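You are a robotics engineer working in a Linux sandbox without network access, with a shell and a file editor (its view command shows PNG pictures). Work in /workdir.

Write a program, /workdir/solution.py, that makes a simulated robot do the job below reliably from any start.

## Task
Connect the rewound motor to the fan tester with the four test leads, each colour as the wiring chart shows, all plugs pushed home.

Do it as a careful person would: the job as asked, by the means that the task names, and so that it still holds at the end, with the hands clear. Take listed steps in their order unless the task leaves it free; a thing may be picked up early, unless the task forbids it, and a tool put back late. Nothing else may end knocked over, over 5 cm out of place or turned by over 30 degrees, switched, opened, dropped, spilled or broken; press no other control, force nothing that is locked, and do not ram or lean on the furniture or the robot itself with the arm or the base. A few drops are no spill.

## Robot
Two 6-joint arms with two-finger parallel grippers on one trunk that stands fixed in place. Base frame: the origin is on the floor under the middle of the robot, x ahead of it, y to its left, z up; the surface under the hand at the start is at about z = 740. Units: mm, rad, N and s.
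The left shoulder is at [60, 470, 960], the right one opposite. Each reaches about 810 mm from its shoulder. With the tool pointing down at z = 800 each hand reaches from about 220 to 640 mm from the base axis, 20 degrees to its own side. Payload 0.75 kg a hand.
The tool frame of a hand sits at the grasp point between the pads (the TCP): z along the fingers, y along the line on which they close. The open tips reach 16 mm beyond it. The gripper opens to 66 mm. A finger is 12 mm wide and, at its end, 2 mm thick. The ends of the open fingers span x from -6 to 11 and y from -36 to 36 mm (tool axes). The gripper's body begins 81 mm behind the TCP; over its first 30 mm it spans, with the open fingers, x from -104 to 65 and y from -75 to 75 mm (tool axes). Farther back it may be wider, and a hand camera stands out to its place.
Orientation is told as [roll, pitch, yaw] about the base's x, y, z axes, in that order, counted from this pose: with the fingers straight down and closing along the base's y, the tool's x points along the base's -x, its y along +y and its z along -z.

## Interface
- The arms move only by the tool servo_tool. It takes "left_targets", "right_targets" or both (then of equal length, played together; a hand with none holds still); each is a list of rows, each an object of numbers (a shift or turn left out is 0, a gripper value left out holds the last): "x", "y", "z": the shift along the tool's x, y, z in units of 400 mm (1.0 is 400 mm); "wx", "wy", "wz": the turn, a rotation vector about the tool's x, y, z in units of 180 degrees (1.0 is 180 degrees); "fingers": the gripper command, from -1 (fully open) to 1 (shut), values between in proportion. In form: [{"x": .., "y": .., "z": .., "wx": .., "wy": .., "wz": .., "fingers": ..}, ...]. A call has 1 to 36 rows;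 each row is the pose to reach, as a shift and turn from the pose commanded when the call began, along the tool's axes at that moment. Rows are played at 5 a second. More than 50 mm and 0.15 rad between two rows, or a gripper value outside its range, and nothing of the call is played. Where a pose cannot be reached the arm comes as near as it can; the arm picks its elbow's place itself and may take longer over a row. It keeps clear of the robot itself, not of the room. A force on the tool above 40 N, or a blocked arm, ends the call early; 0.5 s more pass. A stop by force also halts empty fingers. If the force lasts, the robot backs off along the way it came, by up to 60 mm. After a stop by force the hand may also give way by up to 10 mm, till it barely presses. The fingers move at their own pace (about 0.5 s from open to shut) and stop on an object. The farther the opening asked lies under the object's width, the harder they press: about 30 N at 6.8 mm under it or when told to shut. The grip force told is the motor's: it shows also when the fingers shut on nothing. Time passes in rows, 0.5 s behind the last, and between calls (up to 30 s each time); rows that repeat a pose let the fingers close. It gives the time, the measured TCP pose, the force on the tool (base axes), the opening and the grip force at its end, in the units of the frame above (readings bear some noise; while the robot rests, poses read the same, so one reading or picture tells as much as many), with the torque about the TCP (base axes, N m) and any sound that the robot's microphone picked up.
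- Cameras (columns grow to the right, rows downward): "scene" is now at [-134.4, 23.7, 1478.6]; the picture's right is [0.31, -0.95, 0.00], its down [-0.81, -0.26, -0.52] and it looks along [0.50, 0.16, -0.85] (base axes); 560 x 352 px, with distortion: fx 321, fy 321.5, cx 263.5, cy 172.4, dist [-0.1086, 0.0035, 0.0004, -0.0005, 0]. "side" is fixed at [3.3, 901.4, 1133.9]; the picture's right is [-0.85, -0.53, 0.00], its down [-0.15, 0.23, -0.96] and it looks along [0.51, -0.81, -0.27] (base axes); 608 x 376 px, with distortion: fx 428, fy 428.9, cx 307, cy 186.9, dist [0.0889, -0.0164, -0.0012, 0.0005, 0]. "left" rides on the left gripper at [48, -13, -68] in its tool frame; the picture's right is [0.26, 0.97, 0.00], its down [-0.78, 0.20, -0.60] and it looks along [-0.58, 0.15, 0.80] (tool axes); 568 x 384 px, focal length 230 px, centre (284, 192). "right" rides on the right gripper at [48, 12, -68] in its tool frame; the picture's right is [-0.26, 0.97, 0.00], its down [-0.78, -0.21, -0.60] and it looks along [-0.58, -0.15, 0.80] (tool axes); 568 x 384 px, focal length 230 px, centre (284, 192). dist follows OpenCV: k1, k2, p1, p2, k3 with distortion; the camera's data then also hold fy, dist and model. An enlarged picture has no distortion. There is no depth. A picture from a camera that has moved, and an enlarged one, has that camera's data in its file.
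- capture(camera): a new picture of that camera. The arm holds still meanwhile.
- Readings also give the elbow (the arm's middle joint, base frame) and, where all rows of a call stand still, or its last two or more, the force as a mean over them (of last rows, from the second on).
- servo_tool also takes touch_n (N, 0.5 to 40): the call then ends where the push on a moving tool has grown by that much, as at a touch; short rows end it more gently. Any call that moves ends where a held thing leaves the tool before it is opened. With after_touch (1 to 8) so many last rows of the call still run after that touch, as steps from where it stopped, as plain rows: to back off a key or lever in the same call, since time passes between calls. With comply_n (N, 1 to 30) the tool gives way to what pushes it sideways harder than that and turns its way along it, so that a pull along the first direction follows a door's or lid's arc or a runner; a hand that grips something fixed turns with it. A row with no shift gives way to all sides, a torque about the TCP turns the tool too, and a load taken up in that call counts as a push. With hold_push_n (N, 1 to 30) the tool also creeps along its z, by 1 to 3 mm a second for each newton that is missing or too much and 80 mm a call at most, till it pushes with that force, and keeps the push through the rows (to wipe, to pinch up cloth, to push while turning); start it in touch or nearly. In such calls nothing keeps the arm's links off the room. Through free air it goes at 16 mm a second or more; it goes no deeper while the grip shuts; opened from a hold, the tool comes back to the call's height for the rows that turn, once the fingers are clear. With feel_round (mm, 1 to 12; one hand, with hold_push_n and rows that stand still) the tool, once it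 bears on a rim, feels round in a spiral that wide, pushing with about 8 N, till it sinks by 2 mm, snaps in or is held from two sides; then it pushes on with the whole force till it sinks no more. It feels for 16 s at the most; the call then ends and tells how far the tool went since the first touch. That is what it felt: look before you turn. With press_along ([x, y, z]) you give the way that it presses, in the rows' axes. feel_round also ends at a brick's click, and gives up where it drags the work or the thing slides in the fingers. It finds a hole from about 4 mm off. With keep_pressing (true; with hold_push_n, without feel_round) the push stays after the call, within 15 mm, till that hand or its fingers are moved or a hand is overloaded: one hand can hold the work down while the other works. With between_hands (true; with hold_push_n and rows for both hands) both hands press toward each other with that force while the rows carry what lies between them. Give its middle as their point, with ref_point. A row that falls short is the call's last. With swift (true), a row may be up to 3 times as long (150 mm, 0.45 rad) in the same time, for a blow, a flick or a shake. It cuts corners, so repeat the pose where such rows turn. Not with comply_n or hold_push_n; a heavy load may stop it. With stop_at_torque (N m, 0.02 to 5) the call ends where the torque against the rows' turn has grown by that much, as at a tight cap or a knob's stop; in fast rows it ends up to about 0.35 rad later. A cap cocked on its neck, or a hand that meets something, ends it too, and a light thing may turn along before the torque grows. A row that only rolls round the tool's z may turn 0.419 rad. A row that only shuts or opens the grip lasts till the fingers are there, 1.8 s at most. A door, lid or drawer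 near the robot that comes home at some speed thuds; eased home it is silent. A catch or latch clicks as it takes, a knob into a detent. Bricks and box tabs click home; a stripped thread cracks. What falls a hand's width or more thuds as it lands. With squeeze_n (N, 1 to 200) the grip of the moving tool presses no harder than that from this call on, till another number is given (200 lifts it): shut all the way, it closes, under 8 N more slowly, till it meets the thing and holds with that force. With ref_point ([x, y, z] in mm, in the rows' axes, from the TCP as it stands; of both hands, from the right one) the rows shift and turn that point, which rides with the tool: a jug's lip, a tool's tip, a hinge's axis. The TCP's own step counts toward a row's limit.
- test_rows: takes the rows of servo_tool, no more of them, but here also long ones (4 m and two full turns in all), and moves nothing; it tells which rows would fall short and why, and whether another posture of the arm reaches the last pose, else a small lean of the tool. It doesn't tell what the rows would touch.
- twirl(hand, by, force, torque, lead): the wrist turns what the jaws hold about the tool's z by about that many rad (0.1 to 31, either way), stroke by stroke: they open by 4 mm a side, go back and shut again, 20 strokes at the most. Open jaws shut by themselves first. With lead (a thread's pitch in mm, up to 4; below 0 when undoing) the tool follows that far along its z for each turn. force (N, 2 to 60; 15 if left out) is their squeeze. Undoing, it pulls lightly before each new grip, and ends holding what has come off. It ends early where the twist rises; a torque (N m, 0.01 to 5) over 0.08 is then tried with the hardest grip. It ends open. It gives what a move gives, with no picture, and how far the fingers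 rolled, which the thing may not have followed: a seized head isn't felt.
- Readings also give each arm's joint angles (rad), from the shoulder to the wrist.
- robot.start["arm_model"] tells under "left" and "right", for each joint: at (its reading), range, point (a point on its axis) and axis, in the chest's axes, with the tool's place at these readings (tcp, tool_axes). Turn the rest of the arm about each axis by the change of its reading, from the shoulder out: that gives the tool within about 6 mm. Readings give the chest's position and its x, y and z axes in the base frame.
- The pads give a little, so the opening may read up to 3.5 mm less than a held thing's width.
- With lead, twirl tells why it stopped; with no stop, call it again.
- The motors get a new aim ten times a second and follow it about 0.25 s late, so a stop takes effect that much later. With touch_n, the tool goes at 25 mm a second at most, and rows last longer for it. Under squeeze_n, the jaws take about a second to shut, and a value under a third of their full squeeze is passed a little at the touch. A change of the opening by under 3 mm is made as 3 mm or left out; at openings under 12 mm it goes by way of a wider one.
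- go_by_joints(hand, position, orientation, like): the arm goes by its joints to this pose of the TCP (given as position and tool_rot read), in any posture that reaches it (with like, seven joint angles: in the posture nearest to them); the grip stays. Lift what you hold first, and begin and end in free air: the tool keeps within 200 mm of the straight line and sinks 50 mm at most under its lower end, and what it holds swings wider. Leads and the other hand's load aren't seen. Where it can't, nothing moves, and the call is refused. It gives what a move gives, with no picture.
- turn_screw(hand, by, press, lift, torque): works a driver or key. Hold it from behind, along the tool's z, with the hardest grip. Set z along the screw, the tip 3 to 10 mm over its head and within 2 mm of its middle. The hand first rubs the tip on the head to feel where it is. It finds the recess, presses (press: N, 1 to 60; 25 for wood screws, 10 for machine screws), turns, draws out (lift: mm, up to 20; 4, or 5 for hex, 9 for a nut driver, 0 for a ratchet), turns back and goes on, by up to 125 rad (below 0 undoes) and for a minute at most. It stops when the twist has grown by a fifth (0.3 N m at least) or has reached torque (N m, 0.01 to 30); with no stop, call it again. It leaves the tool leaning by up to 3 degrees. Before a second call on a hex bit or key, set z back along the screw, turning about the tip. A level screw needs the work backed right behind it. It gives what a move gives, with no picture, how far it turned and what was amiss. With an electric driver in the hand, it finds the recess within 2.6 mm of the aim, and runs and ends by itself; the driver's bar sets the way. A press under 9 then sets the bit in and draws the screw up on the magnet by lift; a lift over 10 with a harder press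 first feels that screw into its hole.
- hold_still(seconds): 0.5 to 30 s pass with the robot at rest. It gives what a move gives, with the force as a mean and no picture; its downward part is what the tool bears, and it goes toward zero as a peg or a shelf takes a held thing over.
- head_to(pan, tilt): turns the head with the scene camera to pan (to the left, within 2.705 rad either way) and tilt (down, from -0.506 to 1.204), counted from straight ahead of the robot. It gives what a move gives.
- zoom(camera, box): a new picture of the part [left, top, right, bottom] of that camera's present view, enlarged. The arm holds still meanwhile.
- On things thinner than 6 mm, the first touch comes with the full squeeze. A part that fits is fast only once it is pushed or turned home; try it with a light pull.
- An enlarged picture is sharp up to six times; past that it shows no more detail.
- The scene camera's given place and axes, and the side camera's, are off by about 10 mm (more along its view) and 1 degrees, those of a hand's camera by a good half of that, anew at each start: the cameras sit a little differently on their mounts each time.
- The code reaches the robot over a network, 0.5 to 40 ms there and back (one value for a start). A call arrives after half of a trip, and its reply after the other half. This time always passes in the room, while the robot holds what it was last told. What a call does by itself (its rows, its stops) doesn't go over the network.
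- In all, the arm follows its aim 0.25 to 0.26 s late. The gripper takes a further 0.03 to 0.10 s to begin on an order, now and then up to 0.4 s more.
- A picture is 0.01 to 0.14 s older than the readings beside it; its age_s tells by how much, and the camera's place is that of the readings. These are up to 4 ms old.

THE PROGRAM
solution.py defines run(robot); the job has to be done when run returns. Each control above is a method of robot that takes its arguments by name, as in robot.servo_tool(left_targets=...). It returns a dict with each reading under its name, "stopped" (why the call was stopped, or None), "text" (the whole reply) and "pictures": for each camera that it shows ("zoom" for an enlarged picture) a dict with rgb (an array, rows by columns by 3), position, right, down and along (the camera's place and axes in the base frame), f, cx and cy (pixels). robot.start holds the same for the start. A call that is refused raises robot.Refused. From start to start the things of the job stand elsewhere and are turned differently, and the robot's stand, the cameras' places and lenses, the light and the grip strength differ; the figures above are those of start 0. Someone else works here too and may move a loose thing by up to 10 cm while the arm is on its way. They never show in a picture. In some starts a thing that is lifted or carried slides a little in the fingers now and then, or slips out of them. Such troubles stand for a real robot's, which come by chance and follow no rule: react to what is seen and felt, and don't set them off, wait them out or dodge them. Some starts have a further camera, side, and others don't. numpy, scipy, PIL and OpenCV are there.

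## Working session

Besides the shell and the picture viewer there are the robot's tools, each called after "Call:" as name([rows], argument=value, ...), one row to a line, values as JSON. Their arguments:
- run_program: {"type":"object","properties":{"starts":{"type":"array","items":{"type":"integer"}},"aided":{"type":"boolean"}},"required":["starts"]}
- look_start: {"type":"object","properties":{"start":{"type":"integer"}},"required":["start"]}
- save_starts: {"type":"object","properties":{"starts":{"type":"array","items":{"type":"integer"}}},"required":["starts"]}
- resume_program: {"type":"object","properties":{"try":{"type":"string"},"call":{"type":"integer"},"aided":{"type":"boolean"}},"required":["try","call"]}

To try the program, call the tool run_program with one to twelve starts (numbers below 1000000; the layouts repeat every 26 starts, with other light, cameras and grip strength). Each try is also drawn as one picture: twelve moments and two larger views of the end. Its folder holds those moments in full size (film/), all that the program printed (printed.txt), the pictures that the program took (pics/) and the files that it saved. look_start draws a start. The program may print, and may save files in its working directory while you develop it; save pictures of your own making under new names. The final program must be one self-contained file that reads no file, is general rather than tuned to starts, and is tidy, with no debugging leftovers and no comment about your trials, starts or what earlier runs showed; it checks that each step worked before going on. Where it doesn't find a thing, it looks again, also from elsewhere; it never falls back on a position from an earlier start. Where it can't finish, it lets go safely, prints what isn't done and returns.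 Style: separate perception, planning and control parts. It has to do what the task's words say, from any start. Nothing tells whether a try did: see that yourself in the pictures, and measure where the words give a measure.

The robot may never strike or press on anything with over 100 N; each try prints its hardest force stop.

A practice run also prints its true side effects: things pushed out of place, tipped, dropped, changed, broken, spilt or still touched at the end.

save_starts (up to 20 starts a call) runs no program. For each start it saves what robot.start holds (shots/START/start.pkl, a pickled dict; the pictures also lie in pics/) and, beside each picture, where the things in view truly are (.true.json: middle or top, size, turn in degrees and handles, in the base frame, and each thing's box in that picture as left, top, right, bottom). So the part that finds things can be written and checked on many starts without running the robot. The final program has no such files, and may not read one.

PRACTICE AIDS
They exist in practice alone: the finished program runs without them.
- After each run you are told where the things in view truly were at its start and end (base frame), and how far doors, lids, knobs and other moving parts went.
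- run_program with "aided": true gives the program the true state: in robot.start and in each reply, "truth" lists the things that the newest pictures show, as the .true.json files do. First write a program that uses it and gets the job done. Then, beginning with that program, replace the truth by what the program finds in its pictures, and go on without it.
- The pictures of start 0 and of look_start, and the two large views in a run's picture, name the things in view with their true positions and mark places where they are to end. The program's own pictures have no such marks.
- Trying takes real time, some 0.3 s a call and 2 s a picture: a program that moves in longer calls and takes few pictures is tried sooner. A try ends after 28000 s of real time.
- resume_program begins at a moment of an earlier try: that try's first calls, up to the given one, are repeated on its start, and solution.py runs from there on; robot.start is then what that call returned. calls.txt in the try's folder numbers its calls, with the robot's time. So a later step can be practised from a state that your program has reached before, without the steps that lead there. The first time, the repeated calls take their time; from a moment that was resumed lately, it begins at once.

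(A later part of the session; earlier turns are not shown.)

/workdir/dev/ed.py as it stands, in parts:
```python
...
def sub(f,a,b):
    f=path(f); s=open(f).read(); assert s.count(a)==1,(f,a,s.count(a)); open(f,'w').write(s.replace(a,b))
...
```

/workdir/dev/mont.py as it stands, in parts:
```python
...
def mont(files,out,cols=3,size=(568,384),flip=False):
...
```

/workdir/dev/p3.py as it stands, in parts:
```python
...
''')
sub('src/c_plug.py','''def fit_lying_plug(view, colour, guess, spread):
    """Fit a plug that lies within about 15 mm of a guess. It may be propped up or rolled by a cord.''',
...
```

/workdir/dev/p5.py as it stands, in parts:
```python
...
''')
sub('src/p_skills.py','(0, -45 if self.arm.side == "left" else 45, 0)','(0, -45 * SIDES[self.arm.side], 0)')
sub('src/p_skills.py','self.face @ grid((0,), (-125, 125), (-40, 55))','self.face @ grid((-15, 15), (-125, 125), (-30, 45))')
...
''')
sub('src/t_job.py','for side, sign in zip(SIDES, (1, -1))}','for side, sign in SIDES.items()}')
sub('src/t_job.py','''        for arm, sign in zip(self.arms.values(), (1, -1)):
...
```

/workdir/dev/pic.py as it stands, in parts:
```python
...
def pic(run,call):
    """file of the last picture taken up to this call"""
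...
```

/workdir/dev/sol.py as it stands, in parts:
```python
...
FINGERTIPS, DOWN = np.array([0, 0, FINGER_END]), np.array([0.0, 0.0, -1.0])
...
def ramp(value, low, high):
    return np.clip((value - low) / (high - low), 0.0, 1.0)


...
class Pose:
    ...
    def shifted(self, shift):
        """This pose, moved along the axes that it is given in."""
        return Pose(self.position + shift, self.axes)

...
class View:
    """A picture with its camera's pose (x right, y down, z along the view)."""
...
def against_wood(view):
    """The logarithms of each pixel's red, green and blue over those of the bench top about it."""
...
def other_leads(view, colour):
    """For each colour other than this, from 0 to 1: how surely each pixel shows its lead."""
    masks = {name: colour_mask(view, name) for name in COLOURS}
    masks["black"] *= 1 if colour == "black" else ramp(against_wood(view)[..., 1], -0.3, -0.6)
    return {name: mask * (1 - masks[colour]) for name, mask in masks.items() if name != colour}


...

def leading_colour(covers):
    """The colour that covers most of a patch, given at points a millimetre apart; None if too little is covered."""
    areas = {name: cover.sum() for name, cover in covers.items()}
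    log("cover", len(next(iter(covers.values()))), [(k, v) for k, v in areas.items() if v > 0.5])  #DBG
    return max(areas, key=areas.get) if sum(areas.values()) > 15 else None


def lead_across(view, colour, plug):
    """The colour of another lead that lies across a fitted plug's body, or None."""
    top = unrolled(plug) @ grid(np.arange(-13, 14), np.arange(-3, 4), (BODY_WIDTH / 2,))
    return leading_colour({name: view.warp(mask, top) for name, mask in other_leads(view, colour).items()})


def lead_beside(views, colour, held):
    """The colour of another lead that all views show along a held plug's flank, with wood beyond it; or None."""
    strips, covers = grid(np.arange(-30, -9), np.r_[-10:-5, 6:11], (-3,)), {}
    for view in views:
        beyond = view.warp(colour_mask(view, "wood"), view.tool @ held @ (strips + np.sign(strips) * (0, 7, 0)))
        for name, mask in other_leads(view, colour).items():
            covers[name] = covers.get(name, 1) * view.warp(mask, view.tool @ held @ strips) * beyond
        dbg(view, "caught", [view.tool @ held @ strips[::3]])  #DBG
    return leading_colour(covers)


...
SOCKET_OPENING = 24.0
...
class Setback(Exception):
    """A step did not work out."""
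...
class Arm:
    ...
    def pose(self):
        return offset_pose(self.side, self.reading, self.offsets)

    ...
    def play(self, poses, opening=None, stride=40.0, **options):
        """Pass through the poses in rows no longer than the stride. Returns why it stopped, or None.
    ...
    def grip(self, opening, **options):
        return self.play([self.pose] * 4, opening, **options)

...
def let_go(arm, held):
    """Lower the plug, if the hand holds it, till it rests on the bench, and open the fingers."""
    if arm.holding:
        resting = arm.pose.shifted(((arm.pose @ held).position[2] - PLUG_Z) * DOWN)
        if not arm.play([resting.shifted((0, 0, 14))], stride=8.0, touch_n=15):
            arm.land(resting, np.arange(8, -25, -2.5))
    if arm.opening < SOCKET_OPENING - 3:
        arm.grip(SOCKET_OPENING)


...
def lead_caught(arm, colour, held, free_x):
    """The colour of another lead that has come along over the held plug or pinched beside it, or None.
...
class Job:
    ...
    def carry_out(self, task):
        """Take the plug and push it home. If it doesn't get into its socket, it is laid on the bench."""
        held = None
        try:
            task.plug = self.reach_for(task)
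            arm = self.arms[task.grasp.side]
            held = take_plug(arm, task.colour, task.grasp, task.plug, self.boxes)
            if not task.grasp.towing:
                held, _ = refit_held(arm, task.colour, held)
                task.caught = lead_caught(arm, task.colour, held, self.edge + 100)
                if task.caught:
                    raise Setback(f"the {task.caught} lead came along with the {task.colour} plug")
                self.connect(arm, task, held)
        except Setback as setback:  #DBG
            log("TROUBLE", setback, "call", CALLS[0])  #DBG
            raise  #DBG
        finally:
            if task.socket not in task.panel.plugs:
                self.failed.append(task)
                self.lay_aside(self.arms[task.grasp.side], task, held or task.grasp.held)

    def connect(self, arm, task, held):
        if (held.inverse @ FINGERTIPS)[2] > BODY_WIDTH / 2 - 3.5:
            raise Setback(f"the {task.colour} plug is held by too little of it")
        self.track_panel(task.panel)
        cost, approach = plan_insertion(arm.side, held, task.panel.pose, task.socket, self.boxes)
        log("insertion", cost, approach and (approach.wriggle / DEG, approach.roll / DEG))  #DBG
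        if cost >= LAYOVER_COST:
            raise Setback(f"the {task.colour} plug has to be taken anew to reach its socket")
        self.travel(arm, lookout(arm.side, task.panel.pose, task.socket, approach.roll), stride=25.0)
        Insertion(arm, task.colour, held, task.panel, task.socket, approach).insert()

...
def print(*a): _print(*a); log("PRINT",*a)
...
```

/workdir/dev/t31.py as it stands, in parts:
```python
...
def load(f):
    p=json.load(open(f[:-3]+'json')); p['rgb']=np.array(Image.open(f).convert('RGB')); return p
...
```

```bash
cd /workdir/dev; python3 summ.py 070_start7803 070_start7807 070_start7809 070_start7816 070_start7819 | cut -c1-260; grep -c SNAP <(python3 summ.py 070); python3 summ.py 070 | grep -c ' NO '
```

```text
== 070_start7803
  bla/t l t35 r20 s15 @59
  bla/t r t15 r-35 s165 TOW28 @63 <<Setback: the black plug is not where it was seen.>>
  bla/t r t35 r20 s30 @75 a(-2 -1 3) sw13 w12 i20/7 z-2 p15 e6(-0.3 -0.4)>(5.5 0.5 0.1) SNAP F9 n23 d8
  blu/t r t30 r10 s15 @151 a(-1 1 2) sw13 w12 i10/7 z-1 p11 e8(-0.3 -0.5)>(6.7 0.3 -0.5) SNAP F8 n21 d7
  blu/m l t15 r-20 s0 @230 a(0 -1 1) sw15 w12 i0/12 z3 p-4 e6(-0.5 0.5)>(7.6 0.3 -0.6) SNAP F4 n7 d6
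  red/m l t20 r0 s0 @290 a(-6 -3 4) a(-1 -2 1) sw13 w12 i5/12 z1 p1 e1(-0.6 0.0)>(7.8 0.3 -0.3) SNAP F5 n11 d7
  red/t r t25 r0 s0 @358 a(-2 2 1) sw12 w12 i5/12 z0 p6 e1(-0.7 -0.5)>(7.7 -0.0 -0.3) SNAP F4 n9 d6
  yel/t r t30 r0 s15 @414 a(-1 1 1) sw12 w12 i5/12 z-0 p10 e2(0.6 0.1)>(7.1 0.2 -0.1) SNAP F3 n7 d7
  yel/m l t20 r0 s0 @469 a(-0 -2 1) sw13 w12 i-10/12 z1 p1 e3(0.0 0.3)>(6.5 0.6 -0.7) SNAP F5 n12 d8
  bla/m l t20 r0 s0 @530 a(-7 -4 3) a(-1 -2 4) sw12 w12 i0/12 z0 p0 e3(-0.8 0.1)>(8.8 0.6 -0.5) SNAP F3 n6 d6 <<All eight plugs are home, as the wiring chart shows.>>
== 070_start7807
  blu/m l t20 r-10 s0 @57 a(-0 -1 1) sw13 w12 lay aside ([348.3 215.5 740.4] 86.68) <<Setback: the black lead came along with the blue plug.>>
  bla/t r t30 r0 s0 @100 a(-2 1 2) sw12 w12 i5/12 z-0 p10 e6(-0.6 -0.5)>(9.0 0.4 -0.1) SNAP F6 n9 d4
  blu/m l t25 r-5 s-15 @159 a(-2 -2 1) sw13 w12 i0/12 z-1 p5 e2(-0.2 -0.6)>(2.0 0.2 -1.1) e6(-0.1 0.4)>(8.4 0.3 0.1) SNAP F4 n8 d5
  red/t r t25 r10 s0 @231 a(-1 2 2) sw13 w12 i0/12 z-1 p6 e1(-0.5 -0.6)>(8.2 0.1 -0.6) SNAP F4 n11 d8
  red/m l t20 r-10 s0 @289 a(-4 -2 1) sw12 w12 i5/12 z-0 p0 e3(-0.2 0.2)>(5.3 -0.1 -0.4) SNAP F5 n14 d9
  blu/t r t25 r5 s15 @352 a(0 1 1) sw13 w12 i0/12 z-0 p6 e2(-0.2 -0.7)>(9.1 0.3 -0.4) SNAP F4 n7 d5
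  yel/m l t20 r5 s0 @404 a(1 -0 1) sw12 w12 i-5/12 z0 p0 e3(0.4 -0.2)>(6.3 -0.2 -0.5) SNAP F6 n12 d8
  bla/m l t15 r20 s15 @462 a(0 -1 1) sw16 w12 i0/12 z0 p-5 e3(0.2 0.4)>(7.8 0.4 -1.2) SNAP F3 n6 d7
  yel/t r t25 r-20 s-15 @527 a(-0 -1 2) sw16 w12 i0/12 z0 p4 e12(0.3 -0.7)>(7.5 0.4 -0.3) SNAP F4 n9 d6 <<All eight plugs are home, as the wiring chart shows.>>
== 070_start7809
  blu/m l t20 r-10 s-15 @58 a(0 -0 0) sw14 w12 i0/12 z0 p1 e2(0.0 0.4)>(7.6 0.1 -0.3) SNAP F5 n8 d5
  blu/t r t-30 r0 s0 TOW28 @113 a(2 4 4) sw2 w2 lay aside ([ 363.  -260.   746.5] -66.72) [STOP the force on the tool passed its  148]
  blu/t r t25 r0 s0 @154 a(-2 2 1) sw14 w12 i0/12 z0 p6 e8(0.3 -0.4)>(8.4 0.0 -0.5) SNAP F4 n7 d5
  bla/m l t20 r0 s0 @219 a(-2 -3 3) sw13 w12 i0/12 z-1 p0 e9(-0.6 -0.2)>(6.8 -0.2 -0.8) SNAP F6 n13 d7
  bla/t r t25 r0 s0 @286 a(-7 2 3) a(-5 2 3) sw13 w12 i-5/12 z-0 p5 e2(0.2 -0.3)>(6.0 -0.3 -0.7) SNAP F7 n14 d9
  red/m l t20 r0 s0 @360 a(-2 -1 0) sw13 w12 i0/12 z0 p-0 e1(0.5 0.1)>(6.3 -0.4 -0.4) SNAP F5 n12 d8
  red/t r t25 r-5 s0 @419 a(-0 -0 1) sw12 w12 lay aside ([ 274.3 -220.5  742.9] -96.93) <<Setback: the yellow lead came along with the red plug.>>
  yel/t r t25 r-20 s-15 @461 a(-1 2 1) sw16 w12 i0/12 z-1 p5 e6(-0.8 -0.6)>(7.3 -0.1 -0.6) SNAP F6 n11 d6
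  yel/m l t20 r20 s15 @524 a(-2 -2 1) sw16 w12 i0/12 z-1 p-0 e5(0.0 0.8)>(6.1 -0.3 -0.8) SNAP F5 n12 d7
  red/t r t30 r-5 s0 @584 a(-2 0 2) sw12 w12 i-5/12 z-0 p9 e2(-0.1 0.1)>(6.8 0.4 0.5) SNAP F4 n9 d6 <<All eight plugs are home, as the wiring chart shows.>>
== 070_start7816
  blu/m l t20 r-10 s0 @56 a(-0 -0 0) sw12 w12 i0/12 z0 p0 e2(0.7 -0.1)>(7.0 -0.3 -0.4) SNAP F6 n14 d9
  bla/m l t20 r0 s0 @118 a(-1 -1 1) sw12 w12 i5/12 z0 p0 e2(0.1 -0.4)>(7.7 0.1 -0.5) SNAP F4 n10 d6
  bla/t r t-30 r15 s0 TOW28 @175 a(0 2 7) a(1 1 7) a(-1 1 6) <<Setback: the fingers did not get astride the black plug.>>
  bla/t r t35 r-5 s165 TOW0 @213 a(1 0 1) sw12 w12 lay aside ([374.  -80.  746.5] -83.42)
  bla/t l t25 r5 s0 @251 a(1 1 4) sw12 w12 i-15/12 z-0 p5 e2(-0.2 -0.6)>(8.1 -0.6 0.1) SNAP F3 n6 d6
  red/m l t20 r-15 s-30 @303 a(-2 -2 2) sw13 w12 i5/12 z-1 p0 e2(0.1 0.4)>(5.6 -0.0 -0.3) SNAP F6 n16 d9
  red/t r t25 r20 s0 @363 a(-2 3 1) sw15 w12 i5/12 z2 p5 e1(0.9 -0.4)>(0.1 1.5 -1.5) e3(0.3 -0.3)>(7.2 -0.0 0.0) SNAP F5 n11 d7
  blu/t r t30 r0 s0 @431 a(0 0 1) sw12 w12 i10/12 z0 p10 e4(0.1 -0.7)>(-0.9 1.3 -1.6) e3(0.0 0.1)>(6.6 -0.6 -0.1) SNAP F5 n12 d8
  yel/m l t20 r15 s15 @500 a(-0 -2 2) sw13 w12 i0/12 z-1 p0 e2(-0.1 0.5)>(8.4 -0.2 -0.0) SNAP F3 n6 d6
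  yel/t r t25 r-15 s-15 @552 a(-0 1 1) sw13 w12 i5/12 z0 p5 e2(-0.6 -0.2)>(7.6 -0.5 -0.4) SNAP F3 n6 d6 <<All eight plugs are home, as the wiring chart shows.>>
== 070_start7819
  blu/m l t20 r-15 s-15 @57 a(-1 -1 1) sw18 [STOP the force on the tool passed its  76] w12 i-5/12 z1 p-1 e2(-0.1 -0.4)>(6.8 -0.9 -0.0) SNAP F8 n15 d6
  bla/m l t20 r0 s0 @119 a(-0 -1 0) sw18 w12 i0/12 z1 p0 e4(0.4 -0.5)>(7.4 -0.4 -0.5) SNAP F7 n13 d6
  blu/t r t15 r0 s180 TOW0 @184 a(0 1 -0) sw13 w12 lay aside ([ 397.  -120.   746.5] -74.46)
  blu/t l t35 r0 s0 @223 a(0 1 1) sw12 w12 i-10/12 z-0 p15 e2(-0.2 -0.2)>(7.2 -0.3 0.3) SNAP F6 n10 d5
  bla/t l t25 r15 s0 @281 a(1 -1 1) sw13 w12 i-10/12 z-0 p6 e9(-0.2 0.3)>(8.7 -0.5 -0.6) SNAP F4 n6 d5
  red/m l t20 r0 s0 @342 a(-1 -2 1) sw13 w12 i5/12 z1 p0 e2(-0.2 -0.3)>(7.1 -0.4 -0.3) SNAP F5 n10 d6
  red/t r t20 r15 s15 @399 a(-1 1 1) sw17 w12 i20/12 z1 p1 e6(0.0 -0.5)>(1.4 1.8 -1.7) e7(-0.2 0.4)>(7.0 0.8 -0.4) SNAP F3 n5 d5
  yel/m l t20 r0 s0 @478 a(0 -0 1) sw12 w12 i-20/4 z1 p1 e4(-0.1 0.1)>(7.1 -0.4 -0.0) SNAP F4 n12 d6
  yel/t l t35 r0 s0 @536 a(0 -0 1) sw12 w12 i-20/7 z-0 p15 e3(0.2 -0.5)>(6.9 -0.8 0.2) SNAP F10 n20 d5 <<All eight plugs are home, as the wiring chart shows.>>
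96
0
```

View /workdir/runs/070_start7809/film.png

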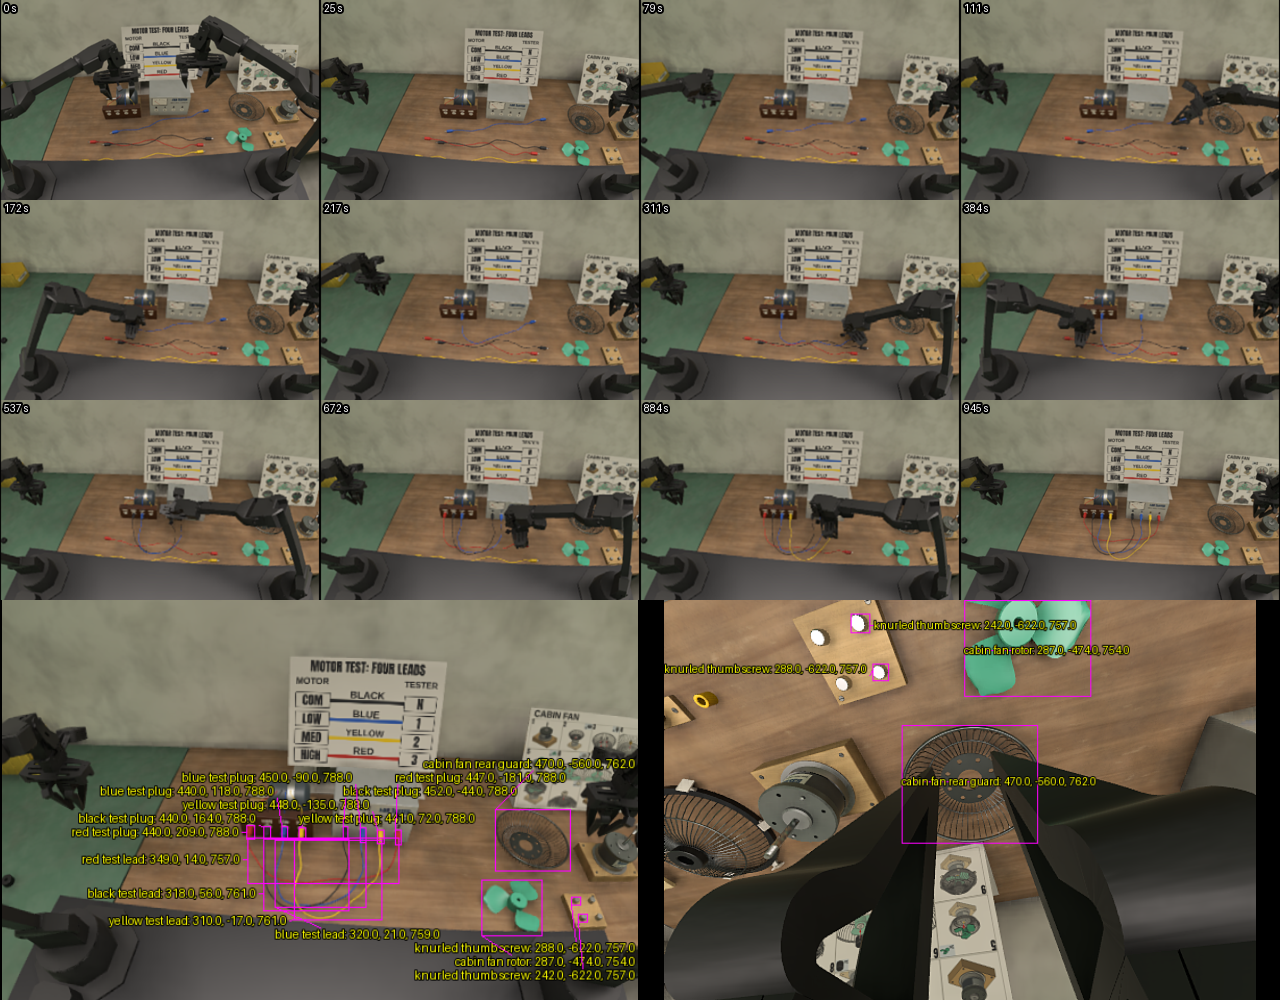

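```bash
cd /workdir/runs; ls 070_start7807 | head -30; ls 070_start7807 | grep -i caught; grep -n -B12 -A3 'came along' 070_start7807/log.txt | cut -c1-200 | head -40; grep -n -B12 -A3 'came along' 070_start7809/log.txt | cut -c1-200 | head -40; grep -n -B14 -A8 'stopped' 070_start7809/log.txt | cut -c1-220; cat ../dev/pic.py ../dev/mont.py
```

```text
calls.txt
d001_high.jpg
d002_high.jpg
d003_high.jpg
d004_high.jpg
d005_high.jpg
d006_high.jpg
d007_high.jpg
d008_high.jpg
d009_high.jpg
d010_high.jpg
d011_high.jpg
d012_high.jpg
d013_high.jpg
d014_high.jpg
d015_high.jpg
d016_high.jpg
d017_plug.jpg
d018_plug.jpg
d019_plug.jpg
d020_plug.jpg
d021_held.jpg
d022_plug.jpg
d023_plug.jpg
d024_plug.jpg
d025_plug.jpg
d026_held.jpg
d027_caught.jpg
d028_high.jpg
d029_held.jpg
d027_caught.jpg
d040_caught.jpg
d041_caught.jpg
d042_caught.jpg
d061_caught.jpg
d074_caught.jpg
d087_caught.jpg
d100_caught.jpg
d113_caught.jpg
d126_caught.jpg
96-  land 4.50 [ 1.3 -0.   4.8] 1.60 False
97-  land 3.00 [ 1.4 -0.9  3.9] 0.80 False
98-  land 1.50 [ 1.  -0.2  1.2] 3.10 False
99-  land 0.00 [ 1.  -0.2  1.2] 3.90 False
100-  land -1.50 [ 1.  -0.3  1.1] 11.10 False
101-refit [348.  213.4 742.5] [86.8 -0.3 -0.4] 1.00 134
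102-      d020_plug
103-astride -0.09 -1.23 0.54 [-0.4  1.4 12.7]
104-soft width 12.60 [-3.9  3.6 14.6]
105-width 11.90 [-3.8  2.6 15.2]
106-held [0.1 0.2 0.7][-0.   0.7 -0. ] abs [0.2 0.2 0.2][-0.   0.7 -0. ] 1.00 57
107-cover 189 ((black 22.19))
108:TROUBLE the black lead came along with the blue plug call 81
109-lay aside ([348.3 215.5 740.4] 86.68)
110-  land 8.00 [-0.6  0.7  7.4] -0.60 False
111-  land 5.50 [ 0.4 -0.6  5.5] -0.50 False
112-  land 3.00 [ 0.8 -0.9  3.2] 0.50 False
113-  land 0.50 [0.4 0.8 0.2] -0.50 False
114-  land -2.00 [-0.3  1.8 -2.3] -0.90 False
115-  land -4.50 [-0.1  0.9 -3.4] 4.00 False
116-  land -7.00 [ 0.3  0.7 -3.5] 13.40 False
117:PRINT Setback: the black lead came along with the blue plug.
118-track motor 0 0.99 [-0. -0.  0.][ 0.  0. -0.]
119-track tester 0 0.99 [0. 0. 0.][0. 0. 0.]
120-lying black ((1.29 [ 294.5 -233.5] -81.50))
515-  land 0.00 [-0.5  0.4  1.1] -0.30 False
516-  land -1.50 [-0.5  0.3  0.7] 7.90 False
517-refit [ 274.9 -216.2  744.3] [-94.9  -0.9  -0.9] 0.82 105
518-      d099_plug
519-astride -0.42 -0.21 0.58 [-2.7 -3.8 11.3]
520-soft width 12.50 [-0.5 -3.4  9.8]
521-width 11.90 [-0.3 -4.   8.5]
522-held [-1.5 -0.2  0.8][-0.  -0.3 -0. ] abs [-0.8 -0.2  0.2][-0.   4.7 -0. ] 1.00 56
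523-cover 189 ()
524-cover 210 ((yellow 83.19))
525-second look
526-cover 210 ((yellow 17.24))
527:TROUBLE the yellow lead came along with the red plug call 443
528-lay aside ([ 274.3 -220.5  742.9] -96.93)
529-  land 8.00 [-0.6 -1.5  7.3] 0.30 False
530-  land 5.50 [-1.3 -3.4  3.5] -0.80 False
531-  land 3.00 [ 0.3 -0.5  2.3] -2.40 False
532-  land 0.50 [0.6 0.6 0.3] -1.20 False
533-  land -2.00 [-0.   0.1 -1. ] 0.10 False
534-  land -4.50 [-0.   0.2 -1.3] 7.50 False
535:PRINT Setback: the yellow lead came along with the red plug.
536-track motor 0 0.98 [-0.  0.  0.][ 0.  0. -0.]
537-track tester 0 0.98 [0. 0. 0.][0. 0. 0.]
538-lying yellow ((1.30 [ 237.5 -241.5] -86.50))
171-      d033_plug
172-astride 2.09 3.67 3.81 [-1.7 -0.3 11.2]
173-soft width 2.40 [ 0.6 -1.8 13.2]
174-width 2.40 [ 0.  -1.5 14.7]
175-lay aside ([ 363.  -260.   746.5] -66.72)
176-  land 8.00 [-0.  -0.9  7.5] 0.10 False
177-  land 5.50 [-0.1 -0.2  5.9] -0.70 False
178-  land 3.00 [-0.5  0.5  3. ] 0.50 False
179-  land 0.50 [ 1.6 -0.1  0.8] -0.30 False
180-  land -2.00 [ 0.4  0.  -1.5] -0.30 False
181-  land -4.50 [-0.8 -0.2 -4.4] 0.00 False
182-  land -7.00 [-1.2  0.  -7.6] 1.20 False
183-  land -9.50 [-0.9  0.4 -8.9] 3.70 False
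184-  land -12.00 [-0.1  1.  -9. ] 11.50 False
185:   stopped: stopped in row 1 (right hand): the force on the tool passed its limit at 47 N (the readings are from after the call 148
186-track motor 0 0.99 [-0.  0.  0.][ 0.  0. -0.]
187-track tester 0 0.99 [0. 0. 0.][0. 0. 0.]
188-lying black ((1.27 [ 307.  -301.5] -93.50) (1.24 [301.5 209.5] 89.00) (0.93 [330.5 -79. ] 74.00))
189-lying blue ((1.28 [ 364.5 -270. ] -62.50))
190-lying yellow ((1.30 [ 237.5 -241.5] -86.50))
191-lying red ((1.29 [ 273.5 -250. ] -93.50) (1.29 [315.5 280.5] 89.00))
192-CHOICE blue tester 0.00 (right 25.00 0.00 0.00 0.00 False) call 154
193-sight ((1.30 [-3. -4.  0.] 0.00))
import glob,re
def pic(run,call):
    """file of the last picture taken up to this call"""
    d=f'/workdir/runs/{run}'; n=0
    for l in open(d+'/calls.txt'):
        w=l.split()
        if w and w[0].isdigit() and int(w[0])<=call and w[-1] in('zoom','capture'): n+=1
    f=sorted((x for x in glob.glob(d+'/pics/*') if not x.endswith('json') and not x.split('/')[-1].startswith('000')),key=lambda x:int(x.split('/')[-1].split('_')[0]))
    return f[n-1]
import sys, cv2, numpy as np, glob, os
def mont(files,out,cols=3,size=(568,384),flip=False):
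    ims=[]
    for f in files:
        im=cv2.imread(f) if isinstance(f,str) else f
        if flip: im=im[::-1,::-1].copy()
        s=min(size[0]/im.shape[1],size[1]/im.shape[0])
        if abs(s-1)>0.03 or s<1: im=cv2.resize(im,(int(im.shape[1]*s),int(im.shape[0]*s)),interpolation=cv2.INTER_AREA)
        c=np.zeros((size[1],size[0],3),np.uint8); c[:im.shape[0],:im.shape[1]]=im[:size[1],:size[0]]
        if isinstance(f,str): cv2.putText(c,os.path.basename(f)[:-4],(3,size[1]-6),0,0.5,(0,255,255),1)
        ims.append(c)
    while len(ims)%cols: ims.append(np.zeros_like(ims[0]))
    cv2.imwrite(out,np.vstack([np.hstack(ims[i:i+cols]) for i in range(0,len(ims),cols)]))
if __name__=='__main__':
    run=sys.argv[1]; nums=sys.argv[2].split(',')
    d=glob.glob(f'/workdir/runs/{run}*')[0]
    files=[]
    for n in nums: files+=sorted(glob.glob(f'{d}/pics/{int(n):03d}_*.png'))
    cols=int(sys.argv[3]) if len(sys.argv)>3 else 3
    sc=float(sys.argv[4]) if len(sys.argv)>4 else 1
    mont(files,'/workdir/dev/v/m.png',cols,(int(568*sc),int(384*sc)))
```

```bash
cd /workdir/dev; ls ../runs/070_start7809 | grep -A1 -B1 caught | tail -30; python3 - <<'P'
from pic import pic
from mont import mont
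f=[pic('070_start7807',c) for c in (76,80,81)]+[pic('070_start7809',c) for c in (435,441,443)]
print(f)
mont(f,'v/a.jpg',3,(500,340))
P
sed -n 140,152p ../runs/070_start7809/calls.txt
```

```text
d055_caught.jpg
d056_high.jpg
--
d072_held.jpg
d073_caught.jpg
d074_caught.jpg
d075_caught.jpg
d076_high.jpg
--
d087_held.jpg
d088_caught.jpg
d089_high.jpg
--
d100_held.jpg
d101_caught.jpg
d102_caught.jpg
d103_caught.jpg
d104_plug.jpg
--
d108_held.jpg
d109_caught.jpg
d110_high.jpg
--
d121_held.jpg
d122_caught.jpg
d123_high.jpg
--
d134_held.jpg
d135_caught.jpg
d136_high.jpg
['/workdir/runs/070_start7807/pics/096_zoom.png', '/workdir/runs/070_start7807/pics/100_zoom.png', '/workdir/runs/070_start7807/pics/101_zoom.png', '/workdir/runs/070_start7809/pics/471_zoom.png', '/workdir/runs/070_start7809/pics/484_zoom.png', '/workdir/runs/070_start7809/pics/486_zoom.png']
140 260.9 s servo_tool
141 261.6 s servo_tool
142 262.4 s servo_tool
143 263.1 s servo_tool
144 263.8 s servo_tool
145 264.6 s servo_tool
146 265.3 s servo_tool
147 266.0 s servo_tool
148 266.8 s servo_tool
149 269.4 s servo_tool
150 276.1 s servo_tool
151 276.2 s zoom
152 276.8 s zoom
```

View /workdir/dev/v/a.jpg

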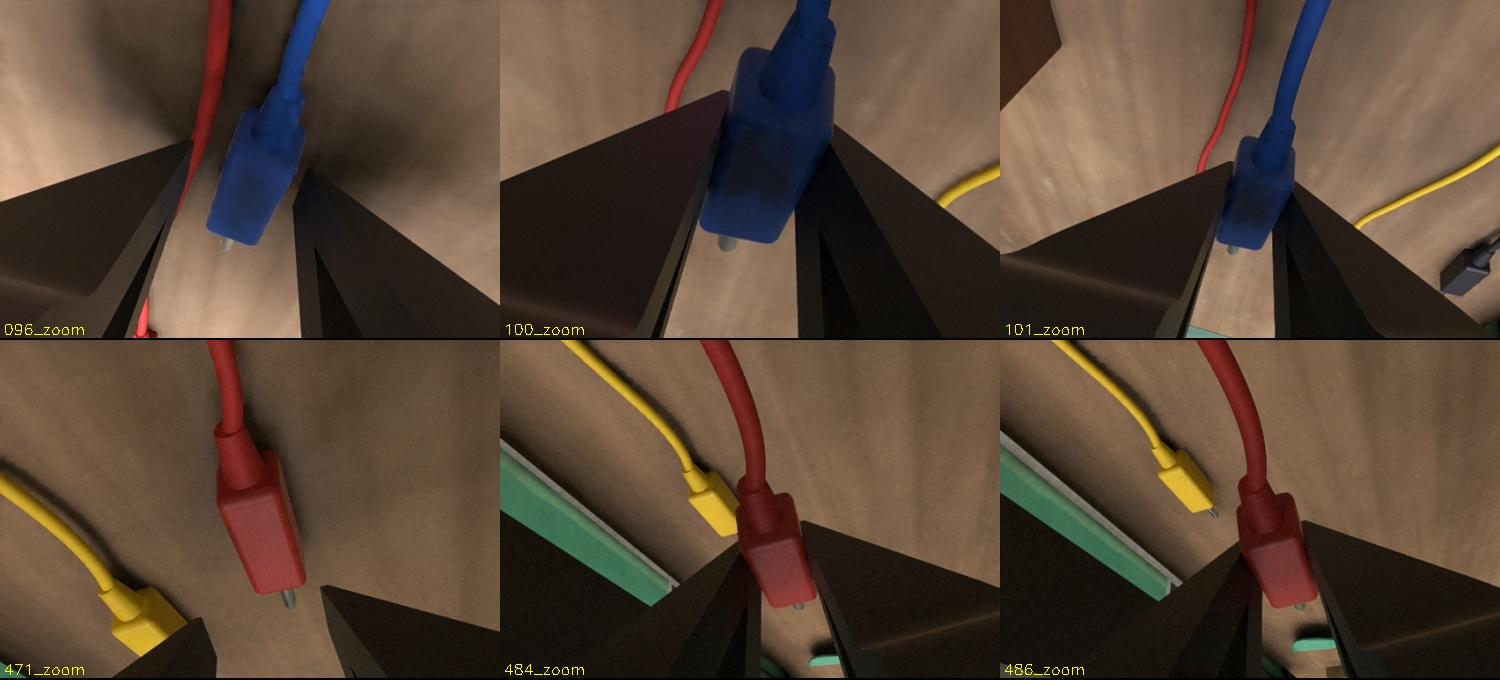

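```bash
cd /workdir/runs; for d in 067* 068* 069* 070*; do grep -n -E '^(cover .*\(\(|second look|held |sight )' $d/log.txt | awk -v d=$d '/cover/{print d, prev, $0} {prev=substr($0,1,12)}' ; done | cut -c1-120; cat ../dev/e22.py; cd ../dev; python3 - <<'P'
import cv2,numpy as np,json
import sol
from sol import *
f='/workdir/runs/070_start7807/pics/101_zoom'
pic=json.load(open(f+'.json')); pic['rgb']=cv2.imread(f+'.png')[...,::-1]
print(pic.keys())
v=View(pic); L=against_wood(v); m=other_leads(v,'blue')['black']
h,w=m.shape
ys,xs=np.nonzero(m[int(.55*h):int(.7*h),int(.44*w):int(.53*w)]>0.5); ys+=int(.55*h); xs+=int(.44*w)
r=L[...,0]-L[...,1]; b=L[...,2]-L[...,1]
print(len(ys),np.percentile((b-r)[ys,xs],[5,50,95]),np.percentile(L[...,1][ys,xs],[5,50,95]),np.percentile(b[ys,xs],[5,50,95]),np.percentile(r[ys,xs],[5,50,95]))
ys,xs=np.nonzero(m[int(.65*h):int(.9*h),int(.88*w):]>0.5); ys+=int(.65*h); xs+=int(.88*w)
print(len(ys),np.percentile((b-r)[ys,xs],[5,50,95]),np.percentile(L[...,1][ys,xs],[5,50,95]))
P
```

```text
067_start5202 105:held [-0 107:cover 1 210 ((black 2.65))
067_start5202 169:held [-2 171:cover 1 210 ((black 1.40))
067_start5202 505:held [-0 507:cover 1 210 ((black 92.81))
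067_start5202 507:cover 1  508:cover 2 210 ((black 84.27))
067_start5202 604:held [-2 606:cover 1 210 ((black 120.51))
067_start5202 606:cover 1  607:cover 2 210 ((black 63.38))
067_start5202 642:held [-2 644:cover 1 210 ((black 5.77))
067_start5203 208:held [-2 210:cover 1 210 ((black 5.67))
067_start5203 287:held [-1 289:cover 1 210 ((black 0.64))
067_start5206 104:held [-1 106:cover 1 210 ((black 21.94))
067_start5206 106:cover 1  107:cover 2 210 ((black 5.85))
067_start5206 177:held [-2 179:cover 1 210 ((blue 4.21))
067_start5206 335:held [-1 337:cover 1 210 ((black 4.97))
067_start5206 478:held [-0 480:cover 1 210 ((yellow 4.08))
067_start5207 105:held [-0 106:cover 1 189 ((black 1.19))
067_start5207 106:cover 1  107:cover 1 210 ((black 3.63))
067_start5207 394:held [-0 396:cover 1 210 ((black 6.21))
067_start5207 599:held [-3 601:cover 1 210 ((black 1.23))
067_start5209 105:held [-2 107:cover 1 210 ((black 1.09))
067_start5209 260:held [-2 261:cover 1 189 ((black 0.73))
067_start5209 261:cover 1  262:cover 1 210 ((black 3.52))
067_start5209 402:held [-3 404:cover 1 210 ((red 44.90))
067_start5209 533:held [ 0 535:cover 1 210 ((yellow 82.71))
067_start5209 608:held [-2 610:cover 1 210 ((black 10.75))
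067_start5209 679:held [-3 681:cover 1 210 ((black 27.25))
067_start5209 681:cover 1  682:cover 2 210 ((black 10.20))
067_start5210 106:held [-2 108:cover 1 210 ((black 5.33))
067_start5210 187:held [-3 189:cover 1 210 ((black 3.11))
067_start5212 105:held [-1 107:cover 1 210 ((black 2.11))
067_start5212 218:held [ 0 220:cover 1 210 ((black 3.44))
067_start5212 498:held [-1 500:cover 1 210 ((yellow 52.54))
067_start5213 143:held [-0 145:cover 1 210 ((black 9.44))
067_start5213 213:held [0. 215:cover 1 210 ((black 3.08))
067_start5214 106:held [0. 108:cover 1 210 ((black 2.68))
067_start5214 169:held [0. 171:cover 1 210 ((red 60.96))
067_start5214 171:cover 1  172:cover 2 210 ((red 59.23))
067_start5214 425:held [-1 427:cover 1 210 ((blue 43.67))
067_start5214 501:held [-1 503:cover 1 210 ((black 8.46))
067_start5216 105:held [0. 107:cover 1 210 ((black 3.23))
067_start5216 343:held [-4 345:cover 1 210 ((black 21.66))
067_start5216 467:held [-1 469:cover 1 210 ((black 11.70))
067_start5216 539:held [-2 541:cover 1 210 ((black 85.76))
067_start5216 541:cover 1  542:cover 2 210 ((black 66.51))
067_start5216 577:held [-1 579:cover 1 210 ((black 50.43))
067_start5216 579:cover 1  580:cover 2 210 ((black 16.79))
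067_start5218 107:held [-2 109:cover 1 210 ((black 1.82))
067_start5218 185:held [-1 187:cover 1 210 ((yellow 43.97))
067_start5218 254:held [-2 256:cover 1 210 ((black 2.54))
067_start5219 105:held [-1 107:cover 1 210 ((black 2.09))
067_start5219 296:held [-1 298:cover 1 210 ((black 3.37))
067_start5219 467:held [-5 469:cover 1 210 ((yellow 16.42))
068_start2614 1:held [-1.4 3:cover 210 ((red 58.60))
068_start2614 4:second loo 5:cover 210 ((red 56.88))
069_start5216 27:held [-2. 29:cover 210 ((black 68.16))
069_start5216 30:second lo 31:cover 210 ((black 14.41))
070_start7800 159:held [-0 161:cover 210 ((black 0.95) (yellow 22.13))
070_start7800 274:held [-1 276:cover 210 ((black 4.59))
070_start7801 105:held [0. 106:cover 189 ((black 4.85))
070_start7801 106:cover 18 107:cover 210 ((black 8.55))
070_start7801 270:held [-0 272:cover 210 ((yellow 18.51))
070_start7801 422:held [-1 424:cover 210 ((black 8.16))
070_start7802 105:held [-2 107:cover 210 ((black 1.28))
070_start7802 208:held [-0 210:cover 210 ((black 8.36))
070_start7802 277:held [-1 279:cover 210 ((red 29.06))
070_start7802 593:held [-0 595:cover 210 ((black 11.31))
070_start7803 218:held [-2 220:cover 210 ((black 12.36))
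070_start7803 312:held [-1 313:cover 189 ((black 0.56))
070_start7803 313:cover 18 314:cover 210 ((black 5.04))
070_start7804 105:held [-1 107:cover 210 ((black 1.01))
070_start7804 168:held [-1 170:cover 210 ((yellow 6.30))
070_start7804 274:held [-0 276:cover 210 ((black 5.72) (red 24.64))
070_start7804 277:second l 278:cover 210 ((black 3.61))
070_start7805 106:held [-1 108:cover 210 ((black 8.13))
070_start7805 253:held [-0 255:cover 210 ((black 9.23))
070_start7807 106:held [0. 107:cover 189 ((black 22.19))
070_start7807 217:held [-1 219:cover 210 ((black 10.15) (red 37.73))
070_start7807 220:second l 221:cover 210 ((black 5.76))
070_start7807 445:held [ 0 447:cover 210 ((black 12.18))
070_start7807 643:held [-2 645:cover 210 ((black 1.24))
070_start7809 105:held [-1 107:cover 210 ((black 1.33))
070_start7809 217:held [-1 219:cover 210 ((black 6.77))
070_start7809 384:held [-6 386:cover 210 ((red 58.86))
070_start7809 522:held [-1 524:cover 210 ((yellow 83.19))
070_start7809 525:second l 526:cover 210 ((yellow 17.24))
070_start7811 105:held [-2 107:cover 210 ((black 0.97))
070_start7811 251:held [ 1 253:cover 210 ((black 3.22))
070_start7811 330:held [-3 332:cover 210 ((red 10.09))
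070_start7814 107:held [0. 109:cover 210 ((black 1.14))
070_start7814 175:held [2. 177:cover 210 ((red 19.56))
070_start7814 469:held [-1 471:cover 210 ((black 8.00))
070_start7816 105:held [0. 107:cover 210 ((black 2.91))
070_start7816 389:held [-5 391:cover 210 ((black 18.74))
070_start7816 543:held [-1 545:cover 210 ((black 8.81))
070_start7816 626:held [-1 628:cover 210 ((black 54.27))
070_start7816 629:second l 630:cover 210 ((black 11.86))
070_start7819 106:held [-1 108:cover 210 ((black 0.77))
070_start7819 180:held [-1 182:cover 210 ((yellow 1.40))
070_start7819 292:held [-1 294:cover 210 ((black 6.63))
070_start7819 431:held [-1 433:cover 210 ((yellow 8.75))
def run(robot):
    job=resumed(robot); arm=job.arms['left']
    held,_=refit_held(arm,'black',Grasp('left',20*DEG).held)
    print(arm.opening, lead_caught(arm,'black',held,330))
dict_keys(['position', 'right', 'down', 'along', 'f', 'cx', 'cy', 'age_s', 'rgb'])
377 [0.3 0.8 0.9] [-1.6 -1.3 -1.1] [0.2 0.5 0.5] [-0.4 -0.3 -0. ]
1412 [0.2 0.5 0.5] [-1.5 -0.5 -0.5]
```

```bash
cd /workdir/dev; grep -n -B10 -A4 'stopped' ../runs/070_start7819/log.txt | cut -c1-200; cp -r src src_070; python3 - <<'P'
from ed import sub
sub('src/c_plug.py','''    masks["black"] *= 1 if colour == "black" else ramp(against_wood(view)[..., 1], -0.3, -0.6)
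''','''    if colour != "black":
        logs = against_wood(view)
        masks["black"] *= ramp(logs[..., 1], -0.3, -0.6) * ramp(logs[..., 2] - logs[..., 0], 0.75, 0.6)
''')
sub('src/c_plug.py','def leading_colour(covers):','def leading_colour(covers, least_area):')
sub('src/c_plug.py','if sum(areas.values()) > 15 else None','if sum(areas.values()) > least_area else None')
sub('src/c_plug.py','for name, mask in other_leads(view, colour).items()})','for name, mask in other_leads(view, colour).items()}, 15)')
sub('src/c_plug.py','return leading_colour(covers)','return leading_colour(covers, 28)')
sub('src/p_skills.py','''    if arm.opening < SOCKET_OPENING - 3:
        arm.grip(SOCKET_OPENING)
''','''    if arm.opening < SOCKET_OPENING - 3:
        arm.play([arm.pose.shifted(-3 * DOWN)] * 4, SOCKET_OPENING)
''')
sub('src/t_job.py','''                task.caught = lead_caught(arm, task.colour, held, self.edge + 100)
                if task.caught:
                    raise Setback(f"the {task.caught} lead came along with the {task.colour} plug")
                self.connect(arm, task, held)
''','''                self.check_free(arm, task, held)
                self.connect(arm, task, held)
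''')
sub('src/t_job.py','''    def connect(self, arm, task, held):
''','''    def check_free(self, arm, task, held):
        """Look that no other lead has come along. A lead is put back for that twice at the most."""
        if sum(failure.colour == task.colour for failure in self.failed if failure.caught) < 2:
            task.caught = lead_caught(arm, task.colour, held, self.edge + 100)
        if task.caught:
            raise Setback(f"the {task.caught} lead came along with the {task.colour} plug")

    def connect(self, arm, task, held):
''')
P
cat ed.py; ./build.sh; python3 - <<'P'
import cv2,numpy as np,json
from sol import *
f='/workdir/runs/070_start7807/pics/101_zoom'
pic=json.load(open(f+'.json')); pic['rgb']=cv2.imread(f+'.png')[...,::-1]
v=View(pic); m=other_leads(v,'blue')['black']; h,w=m.shape
print(m[int(.55*h):int(.7*h),int(.44*w):int(.53*w)].sum(), m[int(.65*h):int(.9*h),int(.88*w):].sum())
P
```

```text
94-  edge [-1.1  0.7 -0.2] [-0.4 -0.2  0.4]
95-  land 4.50 [2.1 0.6 5. ] -0.30 False
96-  land 3.00 [ 2.5 -0.6  4.6] -0.90 False
97-  land 1.50 [ 0.8 -0.7  1.4] -1.10 False
98-  land 0.00 [ 1.  -0.6  1.2] 4.90 False
99-  land -1.50 [ 1.  -0.6  1.1] 10.30 False
100-refit [471.2 368.6 743.9] [90.4  0.5 -1.1] 1.00 144
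101-      d020_plug
102-astride -0.80 -0.76 0.67 [-1.5 -0.5 13.8]
103-soft width 17.70 [-12.1   1.   23.3]
104:   stopped: stopped in row 1 (left hand): the force on the tool passed its limit at 40 N (the readings are from after the  call 76
105-width 11.90 [-1.  -0.8  4.3]
106-held [-1.9  0.   2.1][-0.  -0.9  0. ] abs [-1.1  0.   1.4][-0.  -0.9  0. ] 0.95 62
107-cover 189 ()
108-cover 210 ((black 0.77))
def path(f): return f if '.' in f else f'/workdir/dev/src/{f}.py'
def sub(f,a,b):
    f=path(f); s=open(f).read(); assert s.count(a)==1,(f,a,s.count(a)); open(f,'w').write(s.replace(a,b))
def between(f,a,b,new):
    f=path(f); s=open(f).read(); i=s.index(a); j=s.index(b,i) if b else len(s); open(f,'w').write(s[:i]+new+s[j:])
133.15353 1178.677
```

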